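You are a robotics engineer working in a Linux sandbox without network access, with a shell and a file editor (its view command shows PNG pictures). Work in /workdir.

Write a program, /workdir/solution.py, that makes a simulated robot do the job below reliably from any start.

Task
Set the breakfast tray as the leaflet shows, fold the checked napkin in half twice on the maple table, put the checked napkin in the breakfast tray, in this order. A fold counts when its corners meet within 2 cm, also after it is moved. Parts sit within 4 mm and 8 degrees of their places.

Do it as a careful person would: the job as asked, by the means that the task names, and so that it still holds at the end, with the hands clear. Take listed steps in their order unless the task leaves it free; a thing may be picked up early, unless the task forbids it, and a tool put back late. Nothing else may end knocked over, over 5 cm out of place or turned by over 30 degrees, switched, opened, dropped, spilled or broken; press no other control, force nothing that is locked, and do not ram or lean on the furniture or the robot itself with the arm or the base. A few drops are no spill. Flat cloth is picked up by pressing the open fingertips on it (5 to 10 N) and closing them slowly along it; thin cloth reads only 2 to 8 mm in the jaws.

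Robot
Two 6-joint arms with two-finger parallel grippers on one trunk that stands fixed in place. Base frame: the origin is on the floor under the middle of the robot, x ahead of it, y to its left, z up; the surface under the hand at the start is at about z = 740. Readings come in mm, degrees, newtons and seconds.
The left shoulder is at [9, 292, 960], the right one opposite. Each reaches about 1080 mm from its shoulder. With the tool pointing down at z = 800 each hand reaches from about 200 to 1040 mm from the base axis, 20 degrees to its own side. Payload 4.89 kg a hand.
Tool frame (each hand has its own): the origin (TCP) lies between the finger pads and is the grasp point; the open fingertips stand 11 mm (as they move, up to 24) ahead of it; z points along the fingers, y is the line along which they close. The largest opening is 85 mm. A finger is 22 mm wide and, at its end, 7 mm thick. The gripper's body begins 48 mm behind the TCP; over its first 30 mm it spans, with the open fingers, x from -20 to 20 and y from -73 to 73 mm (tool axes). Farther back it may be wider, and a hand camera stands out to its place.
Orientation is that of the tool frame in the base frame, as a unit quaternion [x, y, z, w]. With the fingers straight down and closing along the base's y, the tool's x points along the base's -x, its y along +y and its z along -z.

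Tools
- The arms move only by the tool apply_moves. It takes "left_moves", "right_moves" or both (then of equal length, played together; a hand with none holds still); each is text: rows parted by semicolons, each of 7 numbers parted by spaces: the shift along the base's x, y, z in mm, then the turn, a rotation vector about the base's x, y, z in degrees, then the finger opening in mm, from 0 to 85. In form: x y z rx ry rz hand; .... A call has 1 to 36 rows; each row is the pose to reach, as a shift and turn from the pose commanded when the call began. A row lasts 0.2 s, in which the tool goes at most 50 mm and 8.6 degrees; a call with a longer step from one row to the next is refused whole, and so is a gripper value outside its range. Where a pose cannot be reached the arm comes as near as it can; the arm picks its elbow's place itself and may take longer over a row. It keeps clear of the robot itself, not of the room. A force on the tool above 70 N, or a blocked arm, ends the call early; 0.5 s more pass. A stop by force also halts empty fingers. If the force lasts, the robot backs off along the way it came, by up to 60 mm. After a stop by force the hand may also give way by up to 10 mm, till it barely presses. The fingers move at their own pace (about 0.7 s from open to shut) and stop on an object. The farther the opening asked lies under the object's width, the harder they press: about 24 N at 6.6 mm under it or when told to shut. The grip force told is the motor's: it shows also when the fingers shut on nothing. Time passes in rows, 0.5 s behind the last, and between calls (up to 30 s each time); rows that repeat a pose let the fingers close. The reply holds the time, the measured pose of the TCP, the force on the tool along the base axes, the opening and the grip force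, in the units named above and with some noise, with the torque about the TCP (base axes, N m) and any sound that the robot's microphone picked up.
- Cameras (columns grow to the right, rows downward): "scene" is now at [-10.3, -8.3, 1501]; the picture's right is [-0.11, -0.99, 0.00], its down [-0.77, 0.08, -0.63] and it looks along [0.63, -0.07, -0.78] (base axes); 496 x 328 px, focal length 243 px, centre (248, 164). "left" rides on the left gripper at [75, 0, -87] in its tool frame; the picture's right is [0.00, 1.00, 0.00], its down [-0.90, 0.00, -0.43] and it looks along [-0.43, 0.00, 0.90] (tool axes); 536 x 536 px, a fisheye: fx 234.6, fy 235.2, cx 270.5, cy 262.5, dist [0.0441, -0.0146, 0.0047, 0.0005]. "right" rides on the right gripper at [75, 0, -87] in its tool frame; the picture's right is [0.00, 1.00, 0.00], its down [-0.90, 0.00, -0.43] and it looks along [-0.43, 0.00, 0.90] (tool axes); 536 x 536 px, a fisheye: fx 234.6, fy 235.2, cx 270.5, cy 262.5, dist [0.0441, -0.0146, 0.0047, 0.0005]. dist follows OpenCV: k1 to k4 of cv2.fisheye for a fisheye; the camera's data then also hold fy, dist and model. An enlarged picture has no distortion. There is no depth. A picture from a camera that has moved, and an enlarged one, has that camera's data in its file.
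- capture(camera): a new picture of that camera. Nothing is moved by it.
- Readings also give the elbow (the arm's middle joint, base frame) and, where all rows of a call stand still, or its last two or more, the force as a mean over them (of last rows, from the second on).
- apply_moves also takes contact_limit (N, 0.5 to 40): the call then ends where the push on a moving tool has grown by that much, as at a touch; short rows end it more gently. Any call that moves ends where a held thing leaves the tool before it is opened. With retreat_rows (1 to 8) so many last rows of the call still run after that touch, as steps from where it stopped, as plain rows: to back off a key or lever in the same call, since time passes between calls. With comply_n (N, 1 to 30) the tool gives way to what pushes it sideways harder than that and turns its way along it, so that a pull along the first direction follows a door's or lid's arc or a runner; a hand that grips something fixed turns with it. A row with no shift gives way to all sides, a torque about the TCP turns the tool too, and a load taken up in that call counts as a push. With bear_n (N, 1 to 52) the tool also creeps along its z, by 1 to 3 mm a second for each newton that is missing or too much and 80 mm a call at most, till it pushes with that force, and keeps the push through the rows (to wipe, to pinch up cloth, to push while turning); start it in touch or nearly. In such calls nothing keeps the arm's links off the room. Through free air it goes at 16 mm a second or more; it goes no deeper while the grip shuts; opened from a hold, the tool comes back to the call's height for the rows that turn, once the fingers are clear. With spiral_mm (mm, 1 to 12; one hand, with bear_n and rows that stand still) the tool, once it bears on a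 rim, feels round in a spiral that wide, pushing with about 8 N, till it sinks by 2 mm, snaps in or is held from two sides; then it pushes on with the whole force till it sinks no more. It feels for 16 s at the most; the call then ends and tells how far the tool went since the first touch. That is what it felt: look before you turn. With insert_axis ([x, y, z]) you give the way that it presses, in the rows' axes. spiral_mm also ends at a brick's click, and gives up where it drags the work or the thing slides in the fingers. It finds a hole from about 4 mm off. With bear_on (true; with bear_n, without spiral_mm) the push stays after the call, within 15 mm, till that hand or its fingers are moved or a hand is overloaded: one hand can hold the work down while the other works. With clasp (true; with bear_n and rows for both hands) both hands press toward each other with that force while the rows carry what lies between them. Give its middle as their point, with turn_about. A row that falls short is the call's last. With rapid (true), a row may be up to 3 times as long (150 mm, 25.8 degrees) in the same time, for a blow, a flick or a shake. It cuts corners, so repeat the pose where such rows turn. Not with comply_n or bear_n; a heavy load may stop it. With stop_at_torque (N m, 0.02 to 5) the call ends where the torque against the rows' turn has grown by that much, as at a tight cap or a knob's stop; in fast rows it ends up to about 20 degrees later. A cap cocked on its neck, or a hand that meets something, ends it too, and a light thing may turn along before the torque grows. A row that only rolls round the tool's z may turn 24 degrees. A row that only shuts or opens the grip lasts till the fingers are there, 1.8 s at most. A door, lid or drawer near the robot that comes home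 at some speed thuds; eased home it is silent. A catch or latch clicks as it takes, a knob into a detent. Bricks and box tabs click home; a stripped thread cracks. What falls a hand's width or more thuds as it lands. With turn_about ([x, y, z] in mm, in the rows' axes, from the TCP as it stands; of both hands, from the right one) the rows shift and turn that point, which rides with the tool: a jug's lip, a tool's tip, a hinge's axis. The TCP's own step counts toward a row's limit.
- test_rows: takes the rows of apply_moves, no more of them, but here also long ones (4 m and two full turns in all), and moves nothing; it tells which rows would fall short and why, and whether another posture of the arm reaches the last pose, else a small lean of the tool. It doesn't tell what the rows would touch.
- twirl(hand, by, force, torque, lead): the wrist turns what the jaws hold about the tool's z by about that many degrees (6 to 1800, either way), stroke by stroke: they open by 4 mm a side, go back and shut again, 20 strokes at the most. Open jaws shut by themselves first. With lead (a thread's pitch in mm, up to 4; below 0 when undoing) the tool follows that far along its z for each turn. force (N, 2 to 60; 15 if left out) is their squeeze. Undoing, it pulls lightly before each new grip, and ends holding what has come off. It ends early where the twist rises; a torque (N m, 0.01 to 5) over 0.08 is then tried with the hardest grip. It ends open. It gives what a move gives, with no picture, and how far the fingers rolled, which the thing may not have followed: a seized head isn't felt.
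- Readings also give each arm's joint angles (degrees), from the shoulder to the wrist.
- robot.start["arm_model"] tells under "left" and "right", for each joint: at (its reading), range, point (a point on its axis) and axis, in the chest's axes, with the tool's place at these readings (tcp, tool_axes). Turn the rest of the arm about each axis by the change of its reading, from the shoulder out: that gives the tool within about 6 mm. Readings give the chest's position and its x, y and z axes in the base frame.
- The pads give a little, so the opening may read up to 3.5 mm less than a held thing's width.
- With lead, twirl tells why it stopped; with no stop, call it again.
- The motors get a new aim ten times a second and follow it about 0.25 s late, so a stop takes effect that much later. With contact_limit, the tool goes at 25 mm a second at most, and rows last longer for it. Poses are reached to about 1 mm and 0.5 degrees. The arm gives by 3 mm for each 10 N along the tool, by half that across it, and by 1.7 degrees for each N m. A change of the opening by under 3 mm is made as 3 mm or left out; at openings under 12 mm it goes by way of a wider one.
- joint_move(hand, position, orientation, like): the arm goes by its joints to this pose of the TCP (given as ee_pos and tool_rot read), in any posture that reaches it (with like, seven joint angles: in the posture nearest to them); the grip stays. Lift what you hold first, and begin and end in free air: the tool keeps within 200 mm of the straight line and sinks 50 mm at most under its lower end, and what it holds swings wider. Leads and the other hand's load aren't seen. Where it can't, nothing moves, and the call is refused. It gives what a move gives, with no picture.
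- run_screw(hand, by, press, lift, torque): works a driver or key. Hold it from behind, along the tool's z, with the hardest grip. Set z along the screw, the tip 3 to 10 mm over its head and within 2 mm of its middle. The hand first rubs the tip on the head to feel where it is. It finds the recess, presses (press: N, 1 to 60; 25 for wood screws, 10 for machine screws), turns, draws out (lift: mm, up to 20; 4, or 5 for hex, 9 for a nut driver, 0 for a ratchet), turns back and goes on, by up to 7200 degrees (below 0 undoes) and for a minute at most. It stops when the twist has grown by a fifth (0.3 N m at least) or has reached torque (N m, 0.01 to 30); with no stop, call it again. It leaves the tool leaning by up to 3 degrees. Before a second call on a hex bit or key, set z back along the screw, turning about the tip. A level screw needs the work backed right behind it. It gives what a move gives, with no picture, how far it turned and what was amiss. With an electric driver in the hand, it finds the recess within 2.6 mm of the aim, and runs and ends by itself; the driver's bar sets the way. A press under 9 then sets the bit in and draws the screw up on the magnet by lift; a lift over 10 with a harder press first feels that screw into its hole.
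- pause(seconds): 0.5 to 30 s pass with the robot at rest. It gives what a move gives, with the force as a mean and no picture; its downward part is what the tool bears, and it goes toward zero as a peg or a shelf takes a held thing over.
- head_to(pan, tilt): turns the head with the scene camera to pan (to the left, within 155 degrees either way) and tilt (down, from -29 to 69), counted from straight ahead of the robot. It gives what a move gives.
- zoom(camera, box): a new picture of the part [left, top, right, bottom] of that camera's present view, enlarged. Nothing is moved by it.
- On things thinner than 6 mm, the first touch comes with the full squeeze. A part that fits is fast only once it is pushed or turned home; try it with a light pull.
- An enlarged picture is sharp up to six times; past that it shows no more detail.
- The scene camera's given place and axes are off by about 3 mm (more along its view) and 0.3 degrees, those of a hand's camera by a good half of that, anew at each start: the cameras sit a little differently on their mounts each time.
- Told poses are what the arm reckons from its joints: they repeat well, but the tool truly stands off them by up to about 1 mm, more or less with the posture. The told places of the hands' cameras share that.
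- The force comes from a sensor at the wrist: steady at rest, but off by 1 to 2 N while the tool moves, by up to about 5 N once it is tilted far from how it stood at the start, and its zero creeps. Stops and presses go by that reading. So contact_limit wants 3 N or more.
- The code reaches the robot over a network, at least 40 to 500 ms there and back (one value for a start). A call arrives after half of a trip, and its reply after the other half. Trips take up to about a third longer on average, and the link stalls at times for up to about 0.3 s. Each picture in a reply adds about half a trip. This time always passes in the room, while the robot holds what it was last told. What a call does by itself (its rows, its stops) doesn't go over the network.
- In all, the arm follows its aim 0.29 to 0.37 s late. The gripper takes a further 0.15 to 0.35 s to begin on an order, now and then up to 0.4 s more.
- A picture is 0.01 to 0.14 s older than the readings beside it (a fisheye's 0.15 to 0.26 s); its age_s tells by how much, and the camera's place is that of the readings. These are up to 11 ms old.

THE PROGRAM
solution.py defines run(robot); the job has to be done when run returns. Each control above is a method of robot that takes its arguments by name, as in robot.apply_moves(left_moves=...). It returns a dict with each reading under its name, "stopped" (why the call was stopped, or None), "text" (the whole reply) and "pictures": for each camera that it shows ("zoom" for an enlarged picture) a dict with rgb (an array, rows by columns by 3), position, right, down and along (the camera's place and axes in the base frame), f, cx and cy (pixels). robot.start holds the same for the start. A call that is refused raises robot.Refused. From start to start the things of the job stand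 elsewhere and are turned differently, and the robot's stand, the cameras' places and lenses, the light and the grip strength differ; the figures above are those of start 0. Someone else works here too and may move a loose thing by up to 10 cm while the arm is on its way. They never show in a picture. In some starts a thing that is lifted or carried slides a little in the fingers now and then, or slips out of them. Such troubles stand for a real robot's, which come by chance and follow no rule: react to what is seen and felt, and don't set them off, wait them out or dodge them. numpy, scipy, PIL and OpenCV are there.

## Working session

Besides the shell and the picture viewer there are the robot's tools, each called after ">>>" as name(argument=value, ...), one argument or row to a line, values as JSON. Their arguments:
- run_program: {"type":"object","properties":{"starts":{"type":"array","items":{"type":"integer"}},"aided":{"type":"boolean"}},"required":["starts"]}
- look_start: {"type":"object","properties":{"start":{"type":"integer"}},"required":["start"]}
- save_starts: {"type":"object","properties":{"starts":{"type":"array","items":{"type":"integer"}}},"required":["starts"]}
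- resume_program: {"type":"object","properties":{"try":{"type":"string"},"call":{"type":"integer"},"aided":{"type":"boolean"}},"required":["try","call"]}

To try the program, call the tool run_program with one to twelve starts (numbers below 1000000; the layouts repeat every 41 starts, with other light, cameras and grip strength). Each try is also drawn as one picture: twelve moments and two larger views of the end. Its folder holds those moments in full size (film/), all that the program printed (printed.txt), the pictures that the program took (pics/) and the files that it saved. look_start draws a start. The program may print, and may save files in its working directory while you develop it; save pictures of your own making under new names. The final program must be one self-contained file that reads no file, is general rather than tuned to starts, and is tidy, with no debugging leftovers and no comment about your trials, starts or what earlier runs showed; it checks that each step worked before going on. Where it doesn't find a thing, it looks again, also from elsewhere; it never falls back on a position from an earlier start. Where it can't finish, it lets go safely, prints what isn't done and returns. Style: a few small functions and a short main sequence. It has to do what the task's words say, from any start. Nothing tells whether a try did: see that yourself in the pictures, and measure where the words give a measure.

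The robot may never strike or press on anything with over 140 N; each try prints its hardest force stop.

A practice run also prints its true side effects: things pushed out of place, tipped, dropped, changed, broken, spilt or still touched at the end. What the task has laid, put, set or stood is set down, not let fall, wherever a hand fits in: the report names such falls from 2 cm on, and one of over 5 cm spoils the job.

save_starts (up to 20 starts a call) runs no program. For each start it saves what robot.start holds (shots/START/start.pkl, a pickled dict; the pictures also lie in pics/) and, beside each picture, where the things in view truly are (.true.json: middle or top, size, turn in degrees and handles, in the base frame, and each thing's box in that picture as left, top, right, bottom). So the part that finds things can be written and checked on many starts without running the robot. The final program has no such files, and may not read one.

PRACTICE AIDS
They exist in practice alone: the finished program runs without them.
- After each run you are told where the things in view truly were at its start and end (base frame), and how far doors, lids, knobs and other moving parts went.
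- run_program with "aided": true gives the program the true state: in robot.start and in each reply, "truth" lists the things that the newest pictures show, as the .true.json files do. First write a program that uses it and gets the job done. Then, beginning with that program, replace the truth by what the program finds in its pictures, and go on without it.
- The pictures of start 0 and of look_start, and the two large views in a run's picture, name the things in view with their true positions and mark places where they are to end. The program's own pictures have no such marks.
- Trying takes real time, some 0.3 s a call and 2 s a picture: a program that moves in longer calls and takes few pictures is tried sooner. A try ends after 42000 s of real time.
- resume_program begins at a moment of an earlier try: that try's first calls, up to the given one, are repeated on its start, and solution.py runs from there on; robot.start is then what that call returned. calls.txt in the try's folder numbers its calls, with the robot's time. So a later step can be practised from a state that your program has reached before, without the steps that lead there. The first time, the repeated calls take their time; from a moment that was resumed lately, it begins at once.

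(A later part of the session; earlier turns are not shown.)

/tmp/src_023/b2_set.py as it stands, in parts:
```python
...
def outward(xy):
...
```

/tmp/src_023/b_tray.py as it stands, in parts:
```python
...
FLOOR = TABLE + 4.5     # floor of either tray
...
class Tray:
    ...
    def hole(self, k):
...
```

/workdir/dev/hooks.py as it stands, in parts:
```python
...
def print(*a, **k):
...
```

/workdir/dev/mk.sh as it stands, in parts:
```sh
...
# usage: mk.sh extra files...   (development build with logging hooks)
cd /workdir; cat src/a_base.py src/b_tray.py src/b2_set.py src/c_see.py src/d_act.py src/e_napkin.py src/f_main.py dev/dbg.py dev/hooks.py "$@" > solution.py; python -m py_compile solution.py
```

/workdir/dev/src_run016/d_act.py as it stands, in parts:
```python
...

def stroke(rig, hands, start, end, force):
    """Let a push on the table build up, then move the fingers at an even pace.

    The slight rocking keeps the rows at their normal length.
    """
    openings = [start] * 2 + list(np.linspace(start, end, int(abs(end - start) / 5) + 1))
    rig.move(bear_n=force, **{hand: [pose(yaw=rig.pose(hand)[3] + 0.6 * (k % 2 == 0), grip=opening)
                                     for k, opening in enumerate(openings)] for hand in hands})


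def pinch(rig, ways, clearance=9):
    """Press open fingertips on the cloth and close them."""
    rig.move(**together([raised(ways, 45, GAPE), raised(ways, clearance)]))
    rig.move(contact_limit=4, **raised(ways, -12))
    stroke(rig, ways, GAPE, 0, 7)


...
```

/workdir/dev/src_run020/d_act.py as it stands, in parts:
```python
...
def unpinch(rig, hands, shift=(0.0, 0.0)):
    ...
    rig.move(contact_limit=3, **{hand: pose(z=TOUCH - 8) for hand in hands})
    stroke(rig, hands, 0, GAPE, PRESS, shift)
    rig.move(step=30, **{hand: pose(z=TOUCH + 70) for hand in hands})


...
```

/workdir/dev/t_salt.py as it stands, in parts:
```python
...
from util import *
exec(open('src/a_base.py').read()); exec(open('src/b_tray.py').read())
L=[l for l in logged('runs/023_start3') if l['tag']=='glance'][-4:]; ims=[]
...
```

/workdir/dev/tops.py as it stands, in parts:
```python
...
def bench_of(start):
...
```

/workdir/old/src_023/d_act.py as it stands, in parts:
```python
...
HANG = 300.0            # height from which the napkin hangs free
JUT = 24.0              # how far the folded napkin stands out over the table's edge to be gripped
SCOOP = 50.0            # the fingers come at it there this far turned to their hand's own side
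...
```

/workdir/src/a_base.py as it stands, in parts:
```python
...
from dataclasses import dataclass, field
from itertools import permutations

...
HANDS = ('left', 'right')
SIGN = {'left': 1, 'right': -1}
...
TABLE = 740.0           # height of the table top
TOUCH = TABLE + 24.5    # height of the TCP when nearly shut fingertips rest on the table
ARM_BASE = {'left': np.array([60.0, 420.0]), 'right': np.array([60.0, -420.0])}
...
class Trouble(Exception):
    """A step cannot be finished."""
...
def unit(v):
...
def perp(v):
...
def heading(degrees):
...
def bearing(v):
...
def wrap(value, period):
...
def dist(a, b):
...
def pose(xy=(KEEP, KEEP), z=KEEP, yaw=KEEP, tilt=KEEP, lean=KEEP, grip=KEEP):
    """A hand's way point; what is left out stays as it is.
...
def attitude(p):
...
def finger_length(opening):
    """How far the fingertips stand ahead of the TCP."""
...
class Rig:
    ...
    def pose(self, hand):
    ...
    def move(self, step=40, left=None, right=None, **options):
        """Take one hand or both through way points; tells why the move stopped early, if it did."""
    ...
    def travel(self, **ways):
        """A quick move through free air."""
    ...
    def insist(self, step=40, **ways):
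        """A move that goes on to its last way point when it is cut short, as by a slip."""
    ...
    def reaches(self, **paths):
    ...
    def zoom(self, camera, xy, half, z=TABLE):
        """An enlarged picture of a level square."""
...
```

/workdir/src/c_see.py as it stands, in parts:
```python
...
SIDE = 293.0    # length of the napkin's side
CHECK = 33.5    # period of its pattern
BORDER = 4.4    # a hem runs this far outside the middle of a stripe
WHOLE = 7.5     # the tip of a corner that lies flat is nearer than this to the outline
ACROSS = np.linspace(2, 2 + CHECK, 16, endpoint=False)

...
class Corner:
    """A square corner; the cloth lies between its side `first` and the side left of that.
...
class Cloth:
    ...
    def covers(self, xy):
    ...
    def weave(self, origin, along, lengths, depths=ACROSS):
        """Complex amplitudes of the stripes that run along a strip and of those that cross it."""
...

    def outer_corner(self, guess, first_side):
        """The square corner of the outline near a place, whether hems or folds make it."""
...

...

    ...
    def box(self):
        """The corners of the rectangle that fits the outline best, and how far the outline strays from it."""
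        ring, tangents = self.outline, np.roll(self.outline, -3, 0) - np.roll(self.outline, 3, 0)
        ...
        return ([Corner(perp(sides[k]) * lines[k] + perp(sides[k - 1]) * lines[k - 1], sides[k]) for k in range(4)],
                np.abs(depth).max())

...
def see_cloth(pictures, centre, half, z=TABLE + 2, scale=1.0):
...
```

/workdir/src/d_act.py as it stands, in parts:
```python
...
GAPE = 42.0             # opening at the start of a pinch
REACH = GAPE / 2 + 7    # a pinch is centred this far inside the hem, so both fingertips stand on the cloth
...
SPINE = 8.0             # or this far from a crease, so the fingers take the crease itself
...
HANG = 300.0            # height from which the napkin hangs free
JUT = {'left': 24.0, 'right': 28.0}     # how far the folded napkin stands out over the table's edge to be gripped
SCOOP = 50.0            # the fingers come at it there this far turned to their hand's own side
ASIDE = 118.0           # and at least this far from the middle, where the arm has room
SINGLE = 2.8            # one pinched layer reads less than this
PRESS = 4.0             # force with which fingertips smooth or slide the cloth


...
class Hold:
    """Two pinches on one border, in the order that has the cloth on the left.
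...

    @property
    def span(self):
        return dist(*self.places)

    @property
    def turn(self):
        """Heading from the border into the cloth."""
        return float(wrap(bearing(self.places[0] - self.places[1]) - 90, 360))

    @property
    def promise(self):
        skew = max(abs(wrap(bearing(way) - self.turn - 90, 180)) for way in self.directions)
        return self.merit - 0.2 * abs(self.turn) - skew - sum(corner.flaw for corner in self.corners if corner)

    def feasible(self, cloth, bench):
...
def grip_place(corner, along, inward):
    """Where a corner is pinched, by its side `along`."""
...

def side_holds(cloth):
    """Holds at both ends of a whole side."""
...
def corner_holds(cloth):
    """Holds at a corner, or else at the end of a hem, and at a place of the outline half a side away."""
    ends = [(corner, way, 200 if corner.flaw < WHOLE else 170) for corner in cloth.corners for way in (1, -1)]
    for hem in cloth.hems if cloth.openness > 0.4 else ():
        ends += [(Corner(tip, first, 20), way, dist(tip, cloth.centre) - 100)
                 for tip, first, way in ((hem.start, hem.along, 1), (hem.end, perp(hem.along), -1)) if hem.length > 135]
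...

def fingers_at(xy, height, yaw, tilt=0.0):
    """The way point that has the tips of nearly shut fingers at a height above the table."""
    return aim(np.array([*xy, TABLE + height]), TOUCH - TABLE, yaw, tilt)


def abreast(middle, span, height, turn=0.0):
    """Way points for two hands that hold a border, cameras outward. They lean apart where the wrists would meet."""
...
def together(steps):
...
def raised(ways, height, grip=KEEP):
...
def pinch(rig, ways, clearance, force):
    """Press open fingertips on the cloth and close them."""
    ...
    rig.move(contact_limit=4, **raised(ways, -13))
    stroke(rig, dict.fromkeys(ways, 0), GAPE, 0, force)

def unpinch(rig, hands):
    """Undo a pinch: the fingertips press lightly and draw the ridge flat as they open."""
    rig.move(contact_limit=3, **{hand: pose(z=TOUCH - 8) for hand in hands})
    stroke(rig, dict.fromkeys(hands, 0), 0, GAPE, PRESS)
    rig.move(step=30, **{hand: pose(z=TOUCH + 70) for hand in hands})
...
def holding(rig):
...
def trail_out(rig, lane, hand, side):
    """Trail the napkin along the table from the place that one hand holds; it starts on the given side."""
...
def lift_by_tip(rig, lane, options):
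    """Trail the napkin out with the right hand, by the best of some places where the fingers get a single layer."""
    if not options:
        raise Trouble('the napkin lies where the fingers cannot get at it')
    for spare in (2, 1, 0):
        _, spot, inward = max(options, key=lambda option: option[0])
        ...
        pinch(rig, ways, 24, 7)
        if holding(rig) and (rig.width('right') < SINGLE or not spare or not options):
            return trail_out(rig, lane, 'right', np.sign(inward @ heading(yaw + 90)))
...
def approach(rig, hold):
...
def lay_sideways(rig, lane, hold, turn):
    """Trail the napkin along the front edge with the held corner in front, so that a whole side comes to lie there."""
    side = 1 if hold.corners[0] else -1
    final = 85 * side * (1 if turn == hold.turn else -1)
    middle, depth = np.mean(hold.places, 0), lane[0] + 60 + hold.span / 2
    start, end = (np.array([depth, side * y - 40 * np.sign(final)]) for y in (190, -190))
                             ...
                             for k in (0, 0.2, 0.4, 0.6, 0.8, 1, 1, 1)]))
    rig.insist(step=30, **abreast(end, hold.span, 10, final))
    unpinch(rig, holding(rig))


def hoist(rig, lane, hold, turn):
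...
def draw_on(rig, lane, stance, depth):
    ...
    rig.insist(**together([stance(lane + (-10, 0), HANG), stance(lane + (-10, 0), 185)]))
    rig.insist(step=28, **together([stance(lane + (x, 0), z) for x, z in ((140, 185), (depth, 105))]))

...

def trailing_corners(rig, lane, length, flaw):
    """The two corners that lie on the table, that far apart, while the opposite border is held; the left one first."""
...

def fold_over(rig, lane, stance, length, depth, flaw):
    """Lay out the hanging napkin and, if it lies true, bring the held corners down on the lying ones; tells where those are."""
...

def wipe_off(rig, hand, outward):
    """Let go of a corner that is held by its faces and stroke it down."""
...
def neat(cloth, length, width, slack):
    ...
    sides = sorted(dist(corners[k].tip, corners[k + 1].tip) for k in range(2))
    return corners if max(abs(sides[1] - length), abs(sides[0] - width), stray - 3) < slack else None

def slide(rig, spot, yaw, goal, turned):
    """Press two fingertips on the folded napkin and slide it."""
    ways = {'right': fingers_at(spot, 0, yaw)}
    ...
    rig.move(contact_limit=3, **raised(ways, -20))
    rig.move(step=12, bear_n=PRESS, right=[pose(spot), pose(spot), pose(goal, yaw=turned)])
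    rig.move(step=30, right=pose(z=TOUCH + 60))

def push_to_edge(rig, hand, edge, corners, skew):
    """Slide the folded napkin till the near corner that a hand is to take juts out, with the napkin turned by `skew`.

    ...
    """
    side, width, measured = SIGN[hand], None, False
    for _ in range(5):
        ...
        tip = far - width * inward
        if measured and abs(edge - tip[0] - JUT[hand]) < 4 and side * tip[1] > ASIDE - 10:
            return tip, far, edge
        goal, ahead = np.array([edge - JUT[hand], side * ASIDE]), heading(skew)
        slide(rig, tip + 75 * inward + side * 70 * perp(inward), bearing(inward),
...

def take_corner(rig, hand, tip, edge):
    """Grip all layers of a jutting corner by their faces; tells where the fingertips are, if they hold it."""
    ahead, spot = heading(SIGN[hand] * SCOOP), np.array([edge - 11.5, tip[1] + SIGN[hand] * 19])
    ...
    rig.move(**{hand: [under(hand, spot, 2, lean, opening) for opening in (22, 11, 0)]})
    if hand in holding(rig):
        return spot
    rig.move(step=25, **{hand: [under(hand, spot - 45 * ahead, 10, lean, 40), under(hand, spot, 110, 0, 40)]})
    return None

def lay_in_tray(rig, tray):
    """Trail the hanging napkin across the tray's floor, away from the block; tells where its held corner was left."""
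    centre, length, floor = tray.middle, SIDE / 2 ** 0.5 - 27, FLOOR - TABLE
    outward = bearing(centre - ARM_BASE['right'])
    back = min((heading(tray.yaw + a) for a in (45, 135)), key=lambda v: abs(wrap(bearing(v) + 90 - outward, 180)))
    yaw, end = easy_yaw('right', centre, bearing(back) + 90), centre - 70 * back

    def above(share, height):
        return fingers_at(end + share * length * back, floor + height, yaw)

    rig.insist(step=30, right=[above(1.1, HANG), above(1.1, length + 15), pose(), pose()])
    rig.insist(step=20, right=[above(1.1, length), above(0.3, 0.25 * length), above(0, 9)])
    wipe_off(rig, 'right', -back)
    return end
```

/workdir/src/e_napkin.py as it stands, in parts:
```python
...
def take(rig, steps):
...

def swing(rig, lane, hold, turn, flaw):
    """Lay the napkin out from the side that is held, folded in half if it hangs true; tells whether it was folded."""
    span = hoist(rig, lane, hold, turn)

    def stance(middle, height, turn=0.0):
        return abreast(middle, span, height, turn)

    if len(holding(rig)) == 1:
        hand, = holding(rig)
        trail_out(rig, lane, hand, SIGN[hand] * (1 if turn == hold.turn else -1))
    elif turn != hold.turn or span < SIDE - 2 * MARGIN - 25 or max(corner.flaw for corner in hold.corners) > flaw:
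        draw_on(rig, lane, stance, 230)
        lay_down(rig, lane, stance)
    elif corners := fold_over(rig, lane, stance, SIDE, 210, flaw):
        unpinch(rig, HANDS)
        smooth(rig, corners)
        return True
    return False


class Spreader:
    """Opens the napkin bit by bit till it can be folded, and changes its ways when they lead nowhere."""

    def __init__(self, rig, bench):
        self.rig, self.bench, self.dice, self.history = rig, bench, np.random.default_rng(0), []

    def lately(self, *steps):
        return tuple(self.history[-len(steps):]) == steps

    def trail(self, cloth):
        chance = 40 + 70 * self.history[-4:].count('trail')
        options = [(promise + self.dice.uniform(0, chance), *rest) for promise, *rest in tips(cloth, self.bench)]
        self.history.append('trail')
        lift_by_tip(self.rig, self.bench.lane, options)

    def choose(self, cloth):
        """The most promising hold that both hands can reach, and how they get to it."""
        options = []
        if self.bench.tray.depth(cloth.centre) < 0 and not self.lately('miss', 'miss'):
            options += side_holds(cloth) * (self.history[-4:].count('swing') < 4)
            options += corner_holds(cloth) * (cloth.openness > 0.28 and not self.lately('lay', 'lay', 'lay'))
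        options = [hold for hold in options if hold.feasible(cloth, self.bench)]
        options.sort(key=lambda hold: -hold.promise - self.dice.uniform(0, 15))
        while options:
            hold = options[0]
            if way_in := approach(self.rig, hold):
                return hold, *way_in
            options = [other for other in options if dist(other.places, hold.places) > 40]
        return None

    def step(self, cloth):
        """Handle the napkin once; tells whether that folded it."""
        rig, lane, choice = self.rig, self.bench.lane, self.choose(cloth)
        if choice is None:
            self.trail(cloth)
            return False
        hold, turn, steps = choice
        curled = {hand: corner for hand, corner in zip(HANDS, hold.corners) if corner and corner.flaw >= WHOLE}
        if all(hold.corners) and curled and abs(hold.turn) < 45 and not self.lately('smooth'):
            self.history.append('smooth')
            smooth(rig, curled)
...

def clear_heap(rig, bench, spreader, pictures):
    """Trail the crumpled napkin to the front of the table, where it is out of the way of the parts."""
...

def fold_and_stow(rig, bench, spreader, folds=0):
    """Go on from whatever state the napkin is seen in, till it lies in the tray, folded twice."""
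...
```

View /workdir/view/a.png

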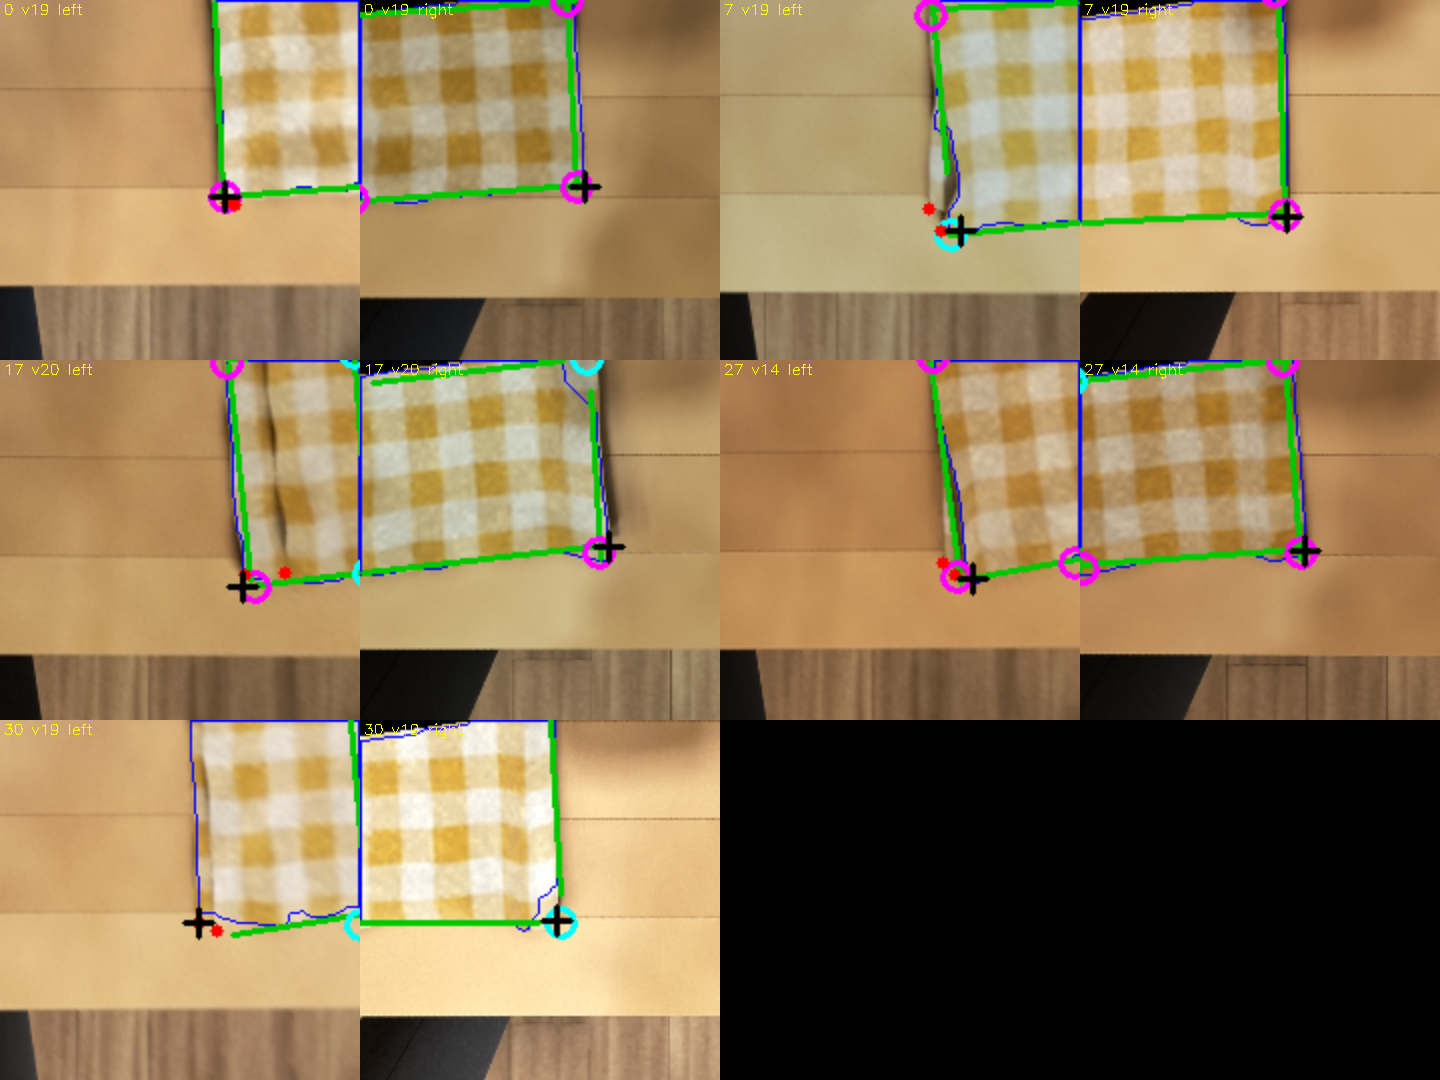

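```bash
cd /workdir; cat > /tmp/t3.py <<'E'
import sys; sys.path.insert(0,'dev'); from tops import *
R=[]
for s in range(40):
    b=bench_of(s); H=[(round(b.tray.hole(k)[0]-b.front[0]),round(b.tray.hole(k)[1])) for k in range(4)]
    out=S.bearing(b.tray.middle-S.ARM_BASE['right'])
    R.append((b.front[1],s,H,round(S.dist(b.tray.middle,S.ARM_BASE['right'])),[round(S.wrap(b.tray.yaw+a-out,360)) for a in(45,135)]))
for r in sorted(R): print(r[0],r[1],r[2][0],r[2][3],'reach',r[3],'back',r[4])
E
python /tmp/t3.py; grep -n "def find_bench" -A22 src/b2_set.py; grep -n "^def " src/b2_set.py src/b_tray.py; cat dev/dry.py
```

```text
-190.0 7 (408, -738) (245, -659) reach 724 back [-150, -60]
-190.0 8 (211, -691) (236, -511) reach 676 back [145, -125]
-190.0 11 (312, -724) (315, -543) reach 815 back [150, -120]
-190.0 15 (381, -384) (532, -486) reach 693 back [23, 113]
-140.0 12 (368, -401) (537, -469) reach 672 back [37, 127]
-140.0 13 (442, -493) (429, -675) reach 607 back [-35, 55]
-140.0 14 (523, -371) (523, -552) reach 626 back [-41, 49]
-140.0 20 (430, -479) (480, -653) reach 641 back [-12, 78]
-140.0 23 (301, -566) (301, -385) reach 775 back [139, -131]
-140.0 25 (388, -540) (335, -714) reach 497 back [-44, 46]
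-140.0 29 (405, -673) (456, -498) reach 872 back [133, -137]
-140.0 33 (522, -389) (500, -569) reach 615 back [-49, 41]
-140.0 35 (519, -526) (472, -702) reach 622 back [-46, 44]
-140.0 37 (364, -400) (541, -441) reach 694 back [45, 135]
-90.0 0 (326, -297) (502, -341) reach 637 back [36, 126]
-90.0 4 (420, -639) (426, -457) reach 856 back [142, -128]
-90.0 9 (538, -379) (525, -561) reach 635 back [-46, 44]
-90.0 16 (320, -321) (501, -340) reach 657 back [45, 135]
-90.0 17 (266, -374) (427, -288) reach 683 back [77, 167]
-90.0 18 (342, -345) (499, -436) reach 610 back [25, 115]
-90.0 19 (517, -483) (375, -598) reach 609 back [-96, -6]
-90.0 21 (497, -337) (481, -518) reach 592 back [-51, 39]
-90.0 22 (363, -307) (522, -396) reach 629 back [22, 112]
-90.0 24 (500, -328) (475, -508) reach 592 back [-56, 34]
-90.0 27 (416, -302) (521, -451) reach 600 back [-6, 84]
-90.0 28 (261, -422) (413, -323) reach 739 back [85, 175]
-90.0 30 (467, -556) (285, -569) reach 679 back [-132, -42]
-90.0 31 (512, -486) (360, -585) reach 613 back [-104, -14]
-90.0 32 (526, -373) (510, -554) reach 622 back [-48, 42]
-90.0 34 (348, -634) (373, -454) reach 795 back [138, -132]
-90.0 36 (459, -571) (282, -530) reach 721 back [-150, -60]
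-90.0 39 (477, -333) (527, -507) reach 611 back [-25, 65]
-40.0 2 (359, -586) (394, -407) reach 803 back [132, -138]
-40.0 3 (657, -406) (644, -588) reach 756 back [-44, 46]
-40.0 26 (502, -355) (480, -535) reach 594 back [-52, 38]
-40.0 38 (430, -620) (399, -441) reach 839 back [151, -119]
10.0 1 (413, -158) (514, -309) reach 600 back [-21, 69]
10.0 5 (501, -261) (433, -430) reach 598 back [-80, 10]
10.0 6 (406, -517) (437, -338) reach 841 back [128, -142]
10.0 10 (517, -295) (428, -454) reach 609 back [-86, 4]
24:def find_bench(rig):
25-    """The table's front edge and the two trays, and the pictures that show them."""
26-    for pan in (-10, -25, 5):
27-        pictures = survey(rig, pan)
28-        top = Top(pictures, MIDDLE, 700, TABLE + 10, 3.0)
29-        tray, side = see_tray(top), see_side_tray(top)
30-        if tray and side:
31-            return Bench(see_front(Top(pictures, MIDDLE, 700, TABLE, 3.0)), tray, side), pictures
32-    raise Trouble('the two trays are not to be seen')
33-
34-
35-def find_tray_again(rig, bench):
36-    for pan in (-10, -25):
37-        tray = see_tray(Top(survey(rig, pan), MIDDLE, 700, TABLE + 10, 3.0), bench.tray)
38-        if tray:
39-            bench.tray = tray
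40-            return
41-    raise Trouble('the breakfast tray is not to be seen')
42-
43-
44-def outward(xy):
45-    return bearing(xy[:2] - ARM_BASE['right'])
46-
src/b2_set.py:12:def park(rig):
src/b2_set.py:16:def survey(rig, pan=-10):
src/b2_set.py:24:def find_bench(rig):
src/b2_set.py:35:def find_tray_again(rig, bench):
src/b2_set.py:44:def outward(xy):
src/b2_set.py:48:def stretch(xy):
src/b2_set.py:53:def inward(way, distance=120):
src/b2_set.py:58:def glance(rig, point, half=70):
src/b2_set.py:63:def calibrate(rig, bench):
src/b2_set.py:81:def find_part(rig, bench, kind, count, barren):
src/b2_set.py:98:def grips(rig, kind):
src/b2_set.py:102:def pick_up(rig, kind, foot, yaw, tilt):
src/b2_set.py:110:def backed(rig, distance):
src/b2_set.py:117:def withdraw(rig, kind):
src/b2_set.py:122:def carry(rig, point, yaw, tilt):
src/b2_set.py:129:def lower(rig, kind, foot, yaw, tilt):
src/b2_set.py:146:def see_seat(rig, bench, kind, k, yaw, tilt):
src/b2_set.py:159:def look_at_egg(rig, centre, turns):
src/b2_set.py:168:def turn_egg(rig, centre, slant):
src/b2_set.py:191:def sits(rig, kind, foot):
src/b2_set.py:209:def put_in(rig, bench, kind, k, tilt):
src/b2_set.py:224:def set_part(rig, bench, kind, k, count):
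src/b2_set.py:248:def set_tray(rig, bench):
src/b_tray.py:85:def cells(top, radius):
src/b_tray.py:90:def contrast(image, depth, band):
src/b_tray.py:97:def peaks(top, score, centre, radius, least):
src/b_tray.py:109:def see_rectangle(top, image, size, least):
src/b_tray.py:122:def hole_score(top, k, band):
src/b_tray.py:126:def see_tray(top, known=None):
src/b_tray.py:142:def see_side_tray(top):
src/b_tray.py:147:def see_front(top):
src/b_tray.py:157:def silhouette(top, profile, foot):
src/b_tray.py:165:def dot_rings(top):
src/b_tray.py:178:def is_white(picture, xy, foot):
src/b_tray.py:187:def see_shapes(picture, kind, foot, radius, scale=0.5):
src/b_tray.py:200:def see_parts(picture, kind, foot, radius, scale=0.5):
src/b_tray.py:205:def see_hole(picture, k, xy, radius):
src/b_tray.py:210:def egg_outline(eye, centre, axis):
src/b_tray.py:221:def first_edges(picture, tint, points, normals, reach):
src/b_tray.py:231:def fit_egg(pictures, tints, guess, axis, rim):
src/b_tray.py:252:def see_egg(pictures, guess, rim):
"""dry run of the single napkin steps on a kinematic stand-in, with drawn views"""
import sys,os,tempfile,importlib.util,numpy as np
sys.path.insert(0,'/workdir/dev'); from fake import *
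spec=importlib.util.spec_from_file_location('sol','/workdir/solution.py'); m=importlib.util.module_from_spec(spec); spec.loader.exec_module(m)
os.chdir(tempfile.mkdtemp()); f=Fake(int(sys.argv[1])); rig=m.Rig(m.Spy(f)); bench=m.true_bench(); e=bench.front[0]; y=bench.lane[1]
m.TRUTH['checked napkin']['own_corners']=[[e+45,y-70,741]]*4; m.Spy.keep=lambda s,r: None; m.see_edge=lambda c,g: g
cur=[None]; f.scene=lambda s,c: cur[0]; sp=m.Spreader(rig,bench)
def see(p,xy,half=250): cur[0]=p; return m.look_down(rig,np.array(xy,float),half)
print('side'); print(sp.step(see(square((e+190,y),0),(e+130,y))),sp.history)
for yaw in (20,50,-30):
    print('corner'); sp.history=['swing']*4; print(sp.step(see(square((e+170,y),yaw,(200,234)),(e+130,y))),sp.history)
print('trail'); sp.history=['miss']*2; print(sp.step(see(square((e+170,y),yaw,(200,234)),(e+130,y))),sp.history)
lane2=np.array([e,-m.ASIDE-m.SIDE/4]); c=see(square((e+120,265),0,(146,293)),(e+130,265)); C=m.neat(c,293,146,11)
m.push_to_edge=lambda rig,hand,edge,corners,skew: (np.array([e-24,m.SIGN[hand]*118.]),np.array([e-24,m.SIGN[hand]*118.])+146*m.heading(skew),e)
cur[0]=square((e+190,lane2[1]),0,(293,146)); print('fold2',m.fold_again(rig,lane2,C))
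cur[0]=square(bench.tray.middle,20,(146,146)); print('stow',m.stow(rig,bench,C))
print(open('log.txt').read()[:2500])
```

```bash
cd /workdir; cp -r src old/src_025; python - <<'E'
import re
def sub(path, old, new):
    s=open(path).read(); assert s.count(old)==1,(path,old[:60],s.count(old)); open(path,'w').write(s.replace(old,new))
def subdef(path, name, new):
    s=open(path).read(); m=re.search(r'^def '+name+r'\(.*?(?=^\n\n(?:def |class |@)|\Z)',s,re.S|re.M); assert m,name
    open(path,'w').write(s[:m.start()]+new.lstrip('\n')+s[m.end()+(2 if not new else 0):])
c,d,e='src/c_see.py','src/d_act.py','src/e_napkin.py'
sub(c,'''    def outer_corner(self''','''    def yellow_hems(self, corner):
        """How many of a corner's hems run along a yellow stripe; that differs by one between neighbouring corners."""
        offsets = np.angle(self.weave(corner.tip, corner.first, ACROSS)) * CHECK / (2 * np.pi) - BORDER
        return int(np.sum(np.abs(wrap(offsets, CHECK)) < CHECK / 4))

    def rough_corner(self, hem, way):
        """Where the cloth ends along a hem's line, behind its start (1) or past its end (-1), taken as a corner."""
        along, inward = way * hem.along, perp(hem.along)
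        known = [corner for corner in self.corners if dist(corner.tip, (hem.start, hem.end)[way < 0]) < 50]
        if known:
            return known[0]
        steps = np.mgrid[-220:30:3, -12:36:3].reshape(2, -1).T
        tips = (hem.start, hem.end)[way < 0] + steps @ np.array([along, inward])
        room = self.covers(tips[:, None] + np.array([(4, 28), (14, 4), (34, 4), (14, 52)]) @ np.array([along, inward])).all(1)
        return Corner(tips[np.argmin(np.where(room, steps @ (1, 1.3), np.inf))], along if way > 0 else inward, ROUGH)

    def outer_corner(self''')
sub(c,'''ACROSS = np.linspace''','''ROUGH = 20.0    # the same measure for a corner that is only guessed at
ACROSS = np.linspace''')
sub(c,'''                np.abs(depth).max())''','''                np.percentile(np.abs(depth), 92))''')
sub(c,'''how far the outline strays from it''','''how far most of the outline strays from it''')
sub(d,'''JUT = {'left': 24.0, 'right': 28.0}''','''JUT = {'left': 24.0, 'right': 27.0}''')
sub(d,'''SINGLE = 2.8            # one pinched layer reads less than this
PRESS = 4.0             # force with which fingertips smooth or slide the cloth
''','''THIN = 4.6              # a pinch of few layers reads less than this
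STACK = 2.6             # four layers, gripped by their faces, read more than this
PRESS = 4.0             # force with which fingertips flatten or slide the cloth
''')
sub(d,'''    @property
    def promise(self):''','''    @property
    def straight(self):
        """Whether it is at two well seen corners with a straight side between them."""
        chord = unit(self.places[1] - self.places[0])
        return (all(self.corners) and max(corner.flaw for corner in self.corners) < ROUGH
                and self.span > SIDE - 80 and min(way @ chord for way in self.directions) > 0.92)

    @property
    def promise(self):''')
sub(d,'''        return self.merit - 0.2 * abs(self.turn) - skew - sum(corner.flaw for corner in self.corners if corner)''',
'''        flaws = sum(corner.flaw for corner in self.corners if corner)
        return self.merit + 100 * self.straight - 0.2 * abs(self.turn) - skew - flaws''')
subdef(d,'side_holds','''
def side_hold(a, b, merit):
    """The hold at two corners, each by that of its sides which leads toward the other."""
    sides = [max(((c.first, c.second), (c.second, c.first)), key=lambda side: side[0] @ (other.tip - c.tip))
             for c, other in ((a, b), (b, a))]
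    return Hold((grip_place(a, *sides[0]), grip_place(b, *sides[1])), (sides[0][0], -sides[1][0]), (a, b), merit)


def side_holds(cloth):
    """Holds at two neighbouring corners, or, on a napkin that lies well open, at both ends of a long hem."""
    found = [side_hold(a, b, 300) for a, b in permutations(cloth.corners, 2)
             if (cloth.yellow_hems(a) - cloth.yellow_hems(b)) % 2 and 160 < dist(a.tip, b.tip) < SIDE + 12
             and perp(b.tip - a.tip) @ (cloth.centre - a.tip) > 0]
    for hem in cloth.hems if cloth.openness > 0.53 else ():
        a, b = cloth.rough_corner(hem, 1), cloth.rough_corner(hem, -1)
        if hem.length > 80 and SIDE - 75 < dist(a.tip, b.tip) < SIDE + 12:
            found.append(side_hold(a, b, 225 + hem.length / 4))
    return found
''')
sub(d,'''    for hem in cloth.hems if cloth.openness > 0.4 else ():
        ends += [(Corner(tip, first, 20), way''','''    for hem in cloth.hems if cloth.openness > 0.48 else ():
        ends += [(Corner(tip, first, ROUGH), way''')
subdef(d,'stroke','''
def stroke(rig, hands, start, end, force):
    """Let a push on the table build up, then move the fingers at an even pace.

    The slight rocking keeps the rows at their normal length.
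    """
    def row(hand, opening, rock):
        way = rig.pose(hand)
        return pose(z=way[2] + finger_length(opening) - finger_length(start), yaw=way[3] + 0.6 * rock, grip=opening)

    openings = [start, start, *np.linspace(start, end, int(abs(end - start) / 5) + 1)]
    rig.move(bear_n=force, **{hand: [row(hand, gap, k % 2 == 0) for k, gap in enumerate(openings)] for hand in hands})
''')
sub(d,'stroke(rig, dict.fromkeys(ways, 0), GAPE','stroke(rig, ways, GAPE')
sub(d,'stroke(rig, dict.fromkeys(hands, 0), 0,','stroke(rig, hands, 0,')
subdef(d,'smooth','')
sub(d,'''def fingers_at(xy, height, yaw, tilt=0.0):''','''def fingers_at(xy, height, yaw, tilt=0.0, lean=0.0):''')
sub(d,'''TOUCH - TABLE, yaw, tilt)


def abreast''','''TOUCH - TABLE, yaw, tilt, lean=lean)


def abreast''')
subdef(d,'grasp','''
def grasp(rig, ways, forces=(7, 10)):
    """Pinch, and again more firmly, till every hand feels cloth."""
    missed = ways
    for force in forces:
        pinch(rig, missed, 9, force)
        missed = {hand: way for hand, way in missed.items() if hand not in holding(rig)}
        if not missed:
            return True
        unpinch(rig, missed)
    return False
''')
sub(d,'''where the fingers get a single layer''','''where the fingers get few layers''')
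sub(d,'''for spare in (2, 1, 0):''','''for spare in (1, 0):''')
sub(d,'''< SINGLE or''','''< THIN or''')
sub(d,'''    rig.insist(step=30, **abreast(end, hold.span, 10, final))
    unpinch(rig, holding(rig))
''','''    rig.insist(step=30, **abreast(end, hold.span, 10, final))
    unpinch(rig, holding(rig))
    return end + (55, side * 125)
''')
sub(d,'''so that a whole side comes to lie there."""''','''so that a whole side comes to lie there.

    Tells where the napkin should be now.
    """''')
sub(d,'''    rig.insist(step=28, **together([stance(lane + (x, 0), z) for x, z in ((140, 185), (depth, 105))]))''',
'''    rig.insist(step=28, **together([stance(lane + (x, 0), z) for x, z in ((140, 185), (225, 105), (depth, 105))]))''')
sub(d,'''((140, 185), (225, 105), (depth, 105))''','''((140, 185), (210, 105), (depth, 105))''')
subdef(d,'trailing_corners','''
def trailing_corners(rig, middle, length, flaw):
    """The two corners that lie on the table near a place while the opposite border is held; the left one first."""
    tips = []
    for hand, first_side in (('left', heading(-90)), ('right', heading(0))):
        guess = middle + (0, SIGN[hand] * length / 2)
        cloth = see_cloth([rig.zoom(hand, guess, 90)], guess, 90)
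        corner = cloth and cloth.outer_corner(guess, first_side)
        if not corner or corner.flaw > flaw:
            return None
        tips.append(corner.tip)
    return tips if abs(dist(*tips) - length) < flaw + 2 else None


def lay_out(rig, lane, stance, length, depth, flaws):
    """Draw the hanging napkin onto the table, and anew while its lower corners do not lie true; tells where they lie."""
    for attempt, flaw in enumerate(flaws):
        if attempt:
            rig.insist(**together([stance(lane + (x, 0), HANG) for x in (depth - 90, 40)]))
        draw_on(rig, lane, stance, depth)
        if len(holding(rig)) < 2:
            break
        if tips := trailing_corners(rig, lane + (depth - 170, 0), length, flaw):
            return tips
    return None
''')
subdef(d,'fold_over','''
def fold_over(rig, stance, tips):
    """Bring the held corners down on two lying ones."""
    middle, turn = np.mean(tips, 0), bearing(tips[0] - tips[1]) - 90
    rig.insist(step=20, **together([stance(middle + x * heading(turn), z, turn)
                                    for x, z in ((120, 95), (60, 55), (REACH - 2, 25), (REACH - 2, 10))]))
''')
subdef(d,'wipe_off','''
def slip_out(rig, hand, outward):
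    """Let go of a corner that is held by its faces: the finger on top opens, the other is drawn out from under it."""
    way = rig.pose(hand)
    across = attitude(way).apply([0, 1, 0])
    opened = way[:3] - 7 * across * np.sign(across[:2] @ outward)
    rig.move(**{hand: pose(opened[:2], opened[2], grip=14)})
    rig.move(step=10, **{hand: [pose(opened[:2] + d * outward, opened[2] + z) for d, z in ((0, 0), (18, 3), (30, 22))]})
    rig.move(**{hand: pose(z=way[2] + 100, lean=0)})
''')
sub(d,'''abs(sides[0] - width), stray - 3) < slack''','''abs(sides[0] - width), stray) < slack''')
sub(d,'''    rig.move(step=12, bear_n=PRESS, right=[pose(spot), pose(spot), pose(goal, yaw=turned)])''',
'''    bend = (min(spot[0], goal[0] + 40), spot[1])
    rig.move(step=12, bear_n=PRESS, right=[pose(spot), pose(bend), pose(goal, yaw=turned)])''')
sub(d,'''"""Press two fingertips on the folded napkin and slide it."""''','''"""Press two fingertips on the folded napkin and slide it, to the front first, where nothing is in the way."""''')
sub(d,'''def push_to_edge(rig, hand, edge, corners, skew):''','''def push_to_edge(rig, hand, edge, corners, jut):''')
sub(d,'''juts out, with the napkin turned by `skew`.''','''juts out, a little aslant so that it droops less.''')
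sub(d,'''abs(edge - tip[0] - JUT[hand]) < 4''','''abs(edge - tip[0] - jut) < 4''')
sub(d,'''    side, width, measured = SIGN[hand], None, False''','''    side, skew, width, measured = SIGN[hand], -14 * SIGN[hand], None, False''')
sub(d,'''np.array([edge - JUT[hand], side * ASIDE])''','''np.array([edge - jut, side * ASIDE])''')
sub(d,'''JUT = {'left': 24.0, 'right': 27.0}     # how far''','''JUT = 24.0              # how far''')
sub(d,'''def take_corner(rig, hand, tip, edge):
    """Grip all layers of a jutting corner by their faces; tells where the fingertips are, if they hold it."""''',
'''def take_corner(rig, hand, tip, edge, least):
    """Grip a jutting corner by its faces; tells where the fingertips are, if what they hold is thick enough."""''')
sub(d,'''    if hand in holding(rig):
        return spot
    rig.move(step=25, **{hand: [under(hand, spot - 45 * ahead, 10, lean, 40), under(hand, spot, 110, 0, 40)]})''',
'''    if rig.width(hand) > least:
        return spot
    rig.move(**{hand: under(hand, spot, 0, lean, 30)})
    rig.move(step=25, **{hand: [under(hand, spot - 45 * ahead, 0, lean, 30), under(hand, spot, 110, 0, 30)]})''')
subdef(d,'lay_in_tray','''
def lay_in_tray(rig, tray):
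    """Trail the hanging napkin across the tray's floor, away from the block and the same face up as it lay.

    The hand leans back at the end as far as the arm allows, so the corner is not bent.
    """
    length, floor = SIDE / 2 ** 0.5 - 24, FLOOR - TABLE
    ahead = outward(tray.middle)
    for lean, turn in product((40, 25, 0), sorted((wrap(tray.yaw + a - ahead + 120, 360) - 120 for a in (45, 135)), key=abs)):
        turn -= 360 * (turn > 60)
        back = heading(ahead + turn)
        ways = [fingers_at(tray.middle + (share * length - 72) * back, floor + height, ahead + turn + 90, lean=-lean * slant)
                for share, height, slant in ((1.1, HANG, 0), (1.1, length + 15, 0), (0.3, 0.25 * length, 0.8), (0, 9, 1))]
        if rig.reaches(right=ways):
            break
    rig.insist(step=30, right=[*ways[:2], pose(), pose()])
    rig.insist(step=20, right=ways[2:])
    slip_out(rig, 'right', -back)
''')
sub(d,'''sorted((wrap(tray.yaw + a - ahead + 120, 360) - 120 for a in (45, 135)), key=abs)):
        turn -= 360 * (turn > 60)
''','''sorted(turns, key=abs)):
''')
sub(d,'''    ahead = outward(tray.middle)
''','''    ahead = outward(tray.middle)
    turns = [wrap(tray.yaw + a - ahead + 120, 360) - 120 for a in (45, 135)]
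''')
sub('src/a_base.py','from itertools import permutations','from itertools import permutations, product')

subdef(e,'swing','''
def swing(rig, lane, hold, turn, flaw):
    """Lay the napkin out from the side that is held, folded in half if it hangs true; tells whether it was folded."""
    span = hoist(rig, lane, hold, turn)

    def stance(middle, height, turn=0.0):
        return abreast(middle, span, height, turn)

    if len(holding(rig)) == 1:
        hand, = holding(rig)
        trail_out(rig, lane, hand, SIGN[hand] * (1 if turn == hold.turn else -1))
        return False
    if not hold.straight or turn != hold.turn or span < SIDE - 55 or max(c.flaw for c in hold.corners) > flaw:
        draw_on(rig, lane, stance, 230)
    elif tips := lay_out(rig, lane, stance, SIDE, 210, (flaw - 2, flaw)):
        fold_over(rig, stance, tips)
        unpinch(rig, HANDS)
        return True
    lay_down(rig, lane, stance)
    return False
''')
s=open(e).read()
a=s.index('class Spreader:'); b=s.index('def clear_heap')
s=s[:a]+'''class Spreader:
    """Opens the napkin bit by bit till it can be folded, and changes its ways when they lead nowhere."""

    def __init__(self, rig, bench):
        self.rig, self.bench, self.dice, self.history = rig, bench, np.random.default_rng(0), []

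    def tired_of(self, step, times):
        return self.history[-times:] == [step] * times

    def trail(self, cloth):
        chance = 40 + 70 * self.history[-4:].count('trail')
        options = [(promise + self.dice.uniform(0, chance), *rest) for promise, *rest in tips(cloth, self.bench)]
        self.history.append('trail')
        lift_by_tip(self.rig, self.bench.lane, options)

    def choose(self, cloth):
        """The most promising hold that both hands can reach, and how they get to it."""
        options = []
        if self.bench.tray.depth(cloth.centre) < 0 and cloth.openness > 0.3 and not self.tired_of('miss', 3):
            options += [] if self.tired_of('swing', 4) else side_holds(cloth)
            options += [] if self.tired_of('lay', 4) else corner_holds(cloth)
        options = [hold for hold in options if hold.feasible(cloth, self.bench)]
        chance = 150 if self.tired_of('miss', 1) else 10
        options.sort(key=lambda hold: -hold.promise - self.dice.uniform(0, chance))
        while options:
            hold = options[0]
            if way_in := approach(self.rig, hold):
                return hold, *way_in
            options = [other for other in options if dist(other.places, hold.places) > 40]
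        return None

    def step(self, cloth):
        """Handle the napkin once; tells whether that folded it, and where it should be now."""
        rig, lane, choice = self.rig, self.bench.lane, self.choose(cloth)
        if choice is None:
            self.trail(cloth)
            return False, lane + (130, 0)
        hold, turn, steps = choice
        if not take(rig, steps):
            self.history.append('miss')
            return False, cloth.centre
        if not all(hold.corners):
            self.history.append('lay')
            return False, lay_sideways(rig, lane, hold, turn)
        self.history.append('swing')
        return swing(rig, lane, hold, turn, min(10 + self.history.count('swing'), 15)), lane + (130, 0)


'''+s[b:]
open(e,'w').write(s)
subdef(e,'fold_again','''
def take_end(rig, tip, far, edge):
    """Take the end of the once folded napkin: the open corners by their faces, the crease in a pinch.

    Tells the places of the two grips, if both hold.
    """
    rig.travel(right=pose((edge + 200, -200), TOUCH + HANG, 90))
    near = take_corner(rig, 'left', tip, edge, 0.8)
    if near is None:
        return None
    inward = unit(far - tip)
    crease, yaw = far - SPINE * inward + REACH * perp(inward), bearing(inward) + 180
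    ways = {'right': fingers_at(crease, 0, yaw)}
    rig.travel(right=[fingers_at(crease + (60, 0), 220, yaw), raised(ways, 110, GAPE)['right']])
    if grasp(rig, ways, (7, 10, 10)):
        return near, crease
    slip_out(rig, 'left', -heading(SCOOP))
    return None


def fold_again(rig, bench, corners):
    """Make the second fold, in the gap between the trays; tells whether it was made, and where the napkin should be."""
    corners = draw_aside(rig, bench.front[0], corners)
    jutting = corners and push_to_edge(rig, 'left', bench.front[0], corners, JUT)
    grips = jutting and take_end(rig, *jutting)
    if not grips:
        return False, np.array([bench.front[0] + 90, ASIDE + SIDE / 2])
    tip, far, edge = jutting
    inward, width = unit(far - tip), dist(far, tip)
    margin, reach = (grips[0] - tip) @ inward, (grips[0] - tip) @ perp(inward)

    def stance(middle, height, turn=0.0):
        side, aloft = heading(turn + 90), np.clip((height - 25) / 75, 0, 1)
        left = middle + (width / 2 - margin) * side + (reach + 4 - REACH + 14 * aloft) * heading(turn)
        return {'left': fingers_at(left, height + 1 + (42 - reach) * aloft, turn - 90, 25, 45 * (1 - aloft)),
                'right': fingers_at(middle - (width / 2 - SPINE) * side, height, turn + 90,
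                                    12 * abs(np.sin(np.radians(turn))))}

    lane, depth = np.array([edge, bench.front[1] - 25]), max(225, LEANING + 160 - edge)
    start, end, turn = np.mean(grips, 0) + (50, 20), lane + (80, 0), bearing(inward) + 90
    rig.insist(step=30, **together([stance(start + k * (end - start), 130 + k * (HANG - 130), turn * (1 - k))
                                    for k in np.linspace(0, 1, 5)]))
    tips = lay_out(rig, lane, stance, width, depth, (16, 19, 22))
    if tips:
        along = unit(tips[0] - tips[1])
        fold_over(rig, stance, [tips[1] + (width - 3) * along, tips[1] - 3 * along])
    else:
        rig.insist(step=30, **together([stance(lane + (depth + 40, 0), 40), stance(lane + (depth + 40, 0), 10)]))
    unpinch(rig, ['right'])
    slip_out(rig, 'left', -heading(rig.pose('left')[3] + 90))
    return bool(tips), lane + (depth - 105, 0)
''')
sub(d,'''THIN = 4.6 ''','''LEANING = 445.0         # a hand can lean back toward the trunk from this far ahead
THIN = 4.6 ''')
subdef(e,'stow','''
def stow(rig, bench, corners, attempt):
    """Carry the twice folded napkin to the tray by its open corner; tells where the napkin should be now."""
    jutting = push_to_edge(rig, 'right', bench.front[0], corners, JUT + 3 + 5 * min(attempt, 2))
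    spot = take_corner(rig, 'right', jutting[0], jutting[2], STACK if attempt < 3 else 0.8) if jutting else None
    if spot is None:
        return np.array([bench.front[0] + 70, -ASIDE - SIDE / 4])
    ahead = heading(-SCOOP)
    rig.insist(step=25, right=[under('right', spot + 25 * ahead, 70, 35, 0),
                               fingers_at(spot + 110 * ahead, 200, 90 - SCOOP), pose(z=TOUCH + HANG)])
    lay_in_tray(rig, bench.tray)
    return bench.tray.middle
''')
subdef(e,'fold_and_stow','''
def fold_and_stow(rig, bench, spreader):
    """Go on from whatever state the napkin is seen in, till it lies in the tray, folded twice."""
    folds, place, stows = 0, bench.lane + (130, 0), 0
    for _ in range(60):
        cloth = find_napkin(rig, place, (250, 210, 150)[folds])
        corners = folds and neat(cloth, SIDE / folds + folds, SIDE / 2, 11)
        if not corners:
            folded, place = spreader.step(cloth)
            folds, stows = int(folded), 0
        elif folds == 1:
            folded, place = fold_again(rig, bench, corners)
            folds += folded
        elif stows == 0 or not in_tray(rig, bench, corners):
            place = stow(rig, bench, corners, stows)
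            stows += 1
        else:
            return
    raise Trouble('the napkin is not folded twice and laid in the tray')
''')
E
sed -n 1,60p src/b2_set.py; grep -n "JUT\|SINGLE\|wipe_off\|smooth" src/*.py
```

```text
# ---------------------------------------------------------------- setting the tray

MIDDLE = np.array([740.0, -150.0])      # about the middle of the table
PATCHES = [(x, y) for x in (530, 930) for y in (-580, -180, 220)]
LOOK = 150.0                # distance from which the hand looks at a part or a hole
RIM = FLOOR + CUP.height    # height of an egg cup's rim
SQUEEZE = 5.5               # the fingers are told to close this much beyond a part's width


def park(rig):
    rig.travel(**{hand: [pose(z=max(HIGH, rig.position(hand)[2])), pose(PARK[hand], HIGH, 0, 0, 0)] for hand in HANDS})


def survey(rig, pan=-10):
    """Enlarged pictures of the whole table, with the hands out of the way."""
    park(rig)
    rig.robot.head_to(pan=pan, tilt=50)
    rig.capture('scene')
    return [rig.zoom('scene', xy, 215) for xy in PATCHES]


def find_bench(rig):
    """The table's front edge and the two trays, and the pictures that show them."""
    for pan in (-10, -25, 5):
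        pictures = survey(rig, pan)
        top = Top(pictures, MIDDLE, 700, TABLE + 10, 3.0)
        tray, side = see_tray(top), see_side_tray(top)
        if tray and side:
            return Bench(see_front(Top(pictures, MIDDLE, 700, TABLE, 3.0)), tray, side), pictures
    raise Trouble('the two trays are not to be seen')


def find_tray_again(rig, bench):
    for pan in (-10, -25):
        tray = see_tray(Top(survey(rig, pan), MIDDLE, 700, TABLE + 10, 3.0), bench.tray)
        if tray:
            bench.tray = tray
            return
    raise Trouble('the breakfast tray is not to be seen')


def outward(xy):
    return bearing(xy[:2] - ARM_BASE['right'])


def stretch(xy):
    """How far the right arm has to reach for a place."""
    return dist(xy[:2], ARM_BASE['right'])


def inward(way, distance=120):
    """A way point drawn toward the right arm's base, clear of the leaflet and of the end of its reach."""
    return np.r_[way[:2] - distance * heading(outward(way)), way[2:]]


def glance(rig, point, half=70):
    rig.robot.pause(seconds=0.5)
    return rig.zoom('right', point, half, point[2])
src/d_act.py:11:JUT = 24.0              # how far the folded napkin stands out over the table's edge to be gripped
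src/d_act.py:262:    """Draw the lower half of the hanging napkin onto the table over the front edge, which smooths it."""
src/e_napkin.py:144:    jutting = corners and push_to_edge(rig, 'left', bench.front[0], corners, JUT)
src/e_napkin.py:176:    jutting = push_to_edge(rig, 'right', bench.front[0], corners, JUT + 3 + 5 * min(attempt, 2))
```

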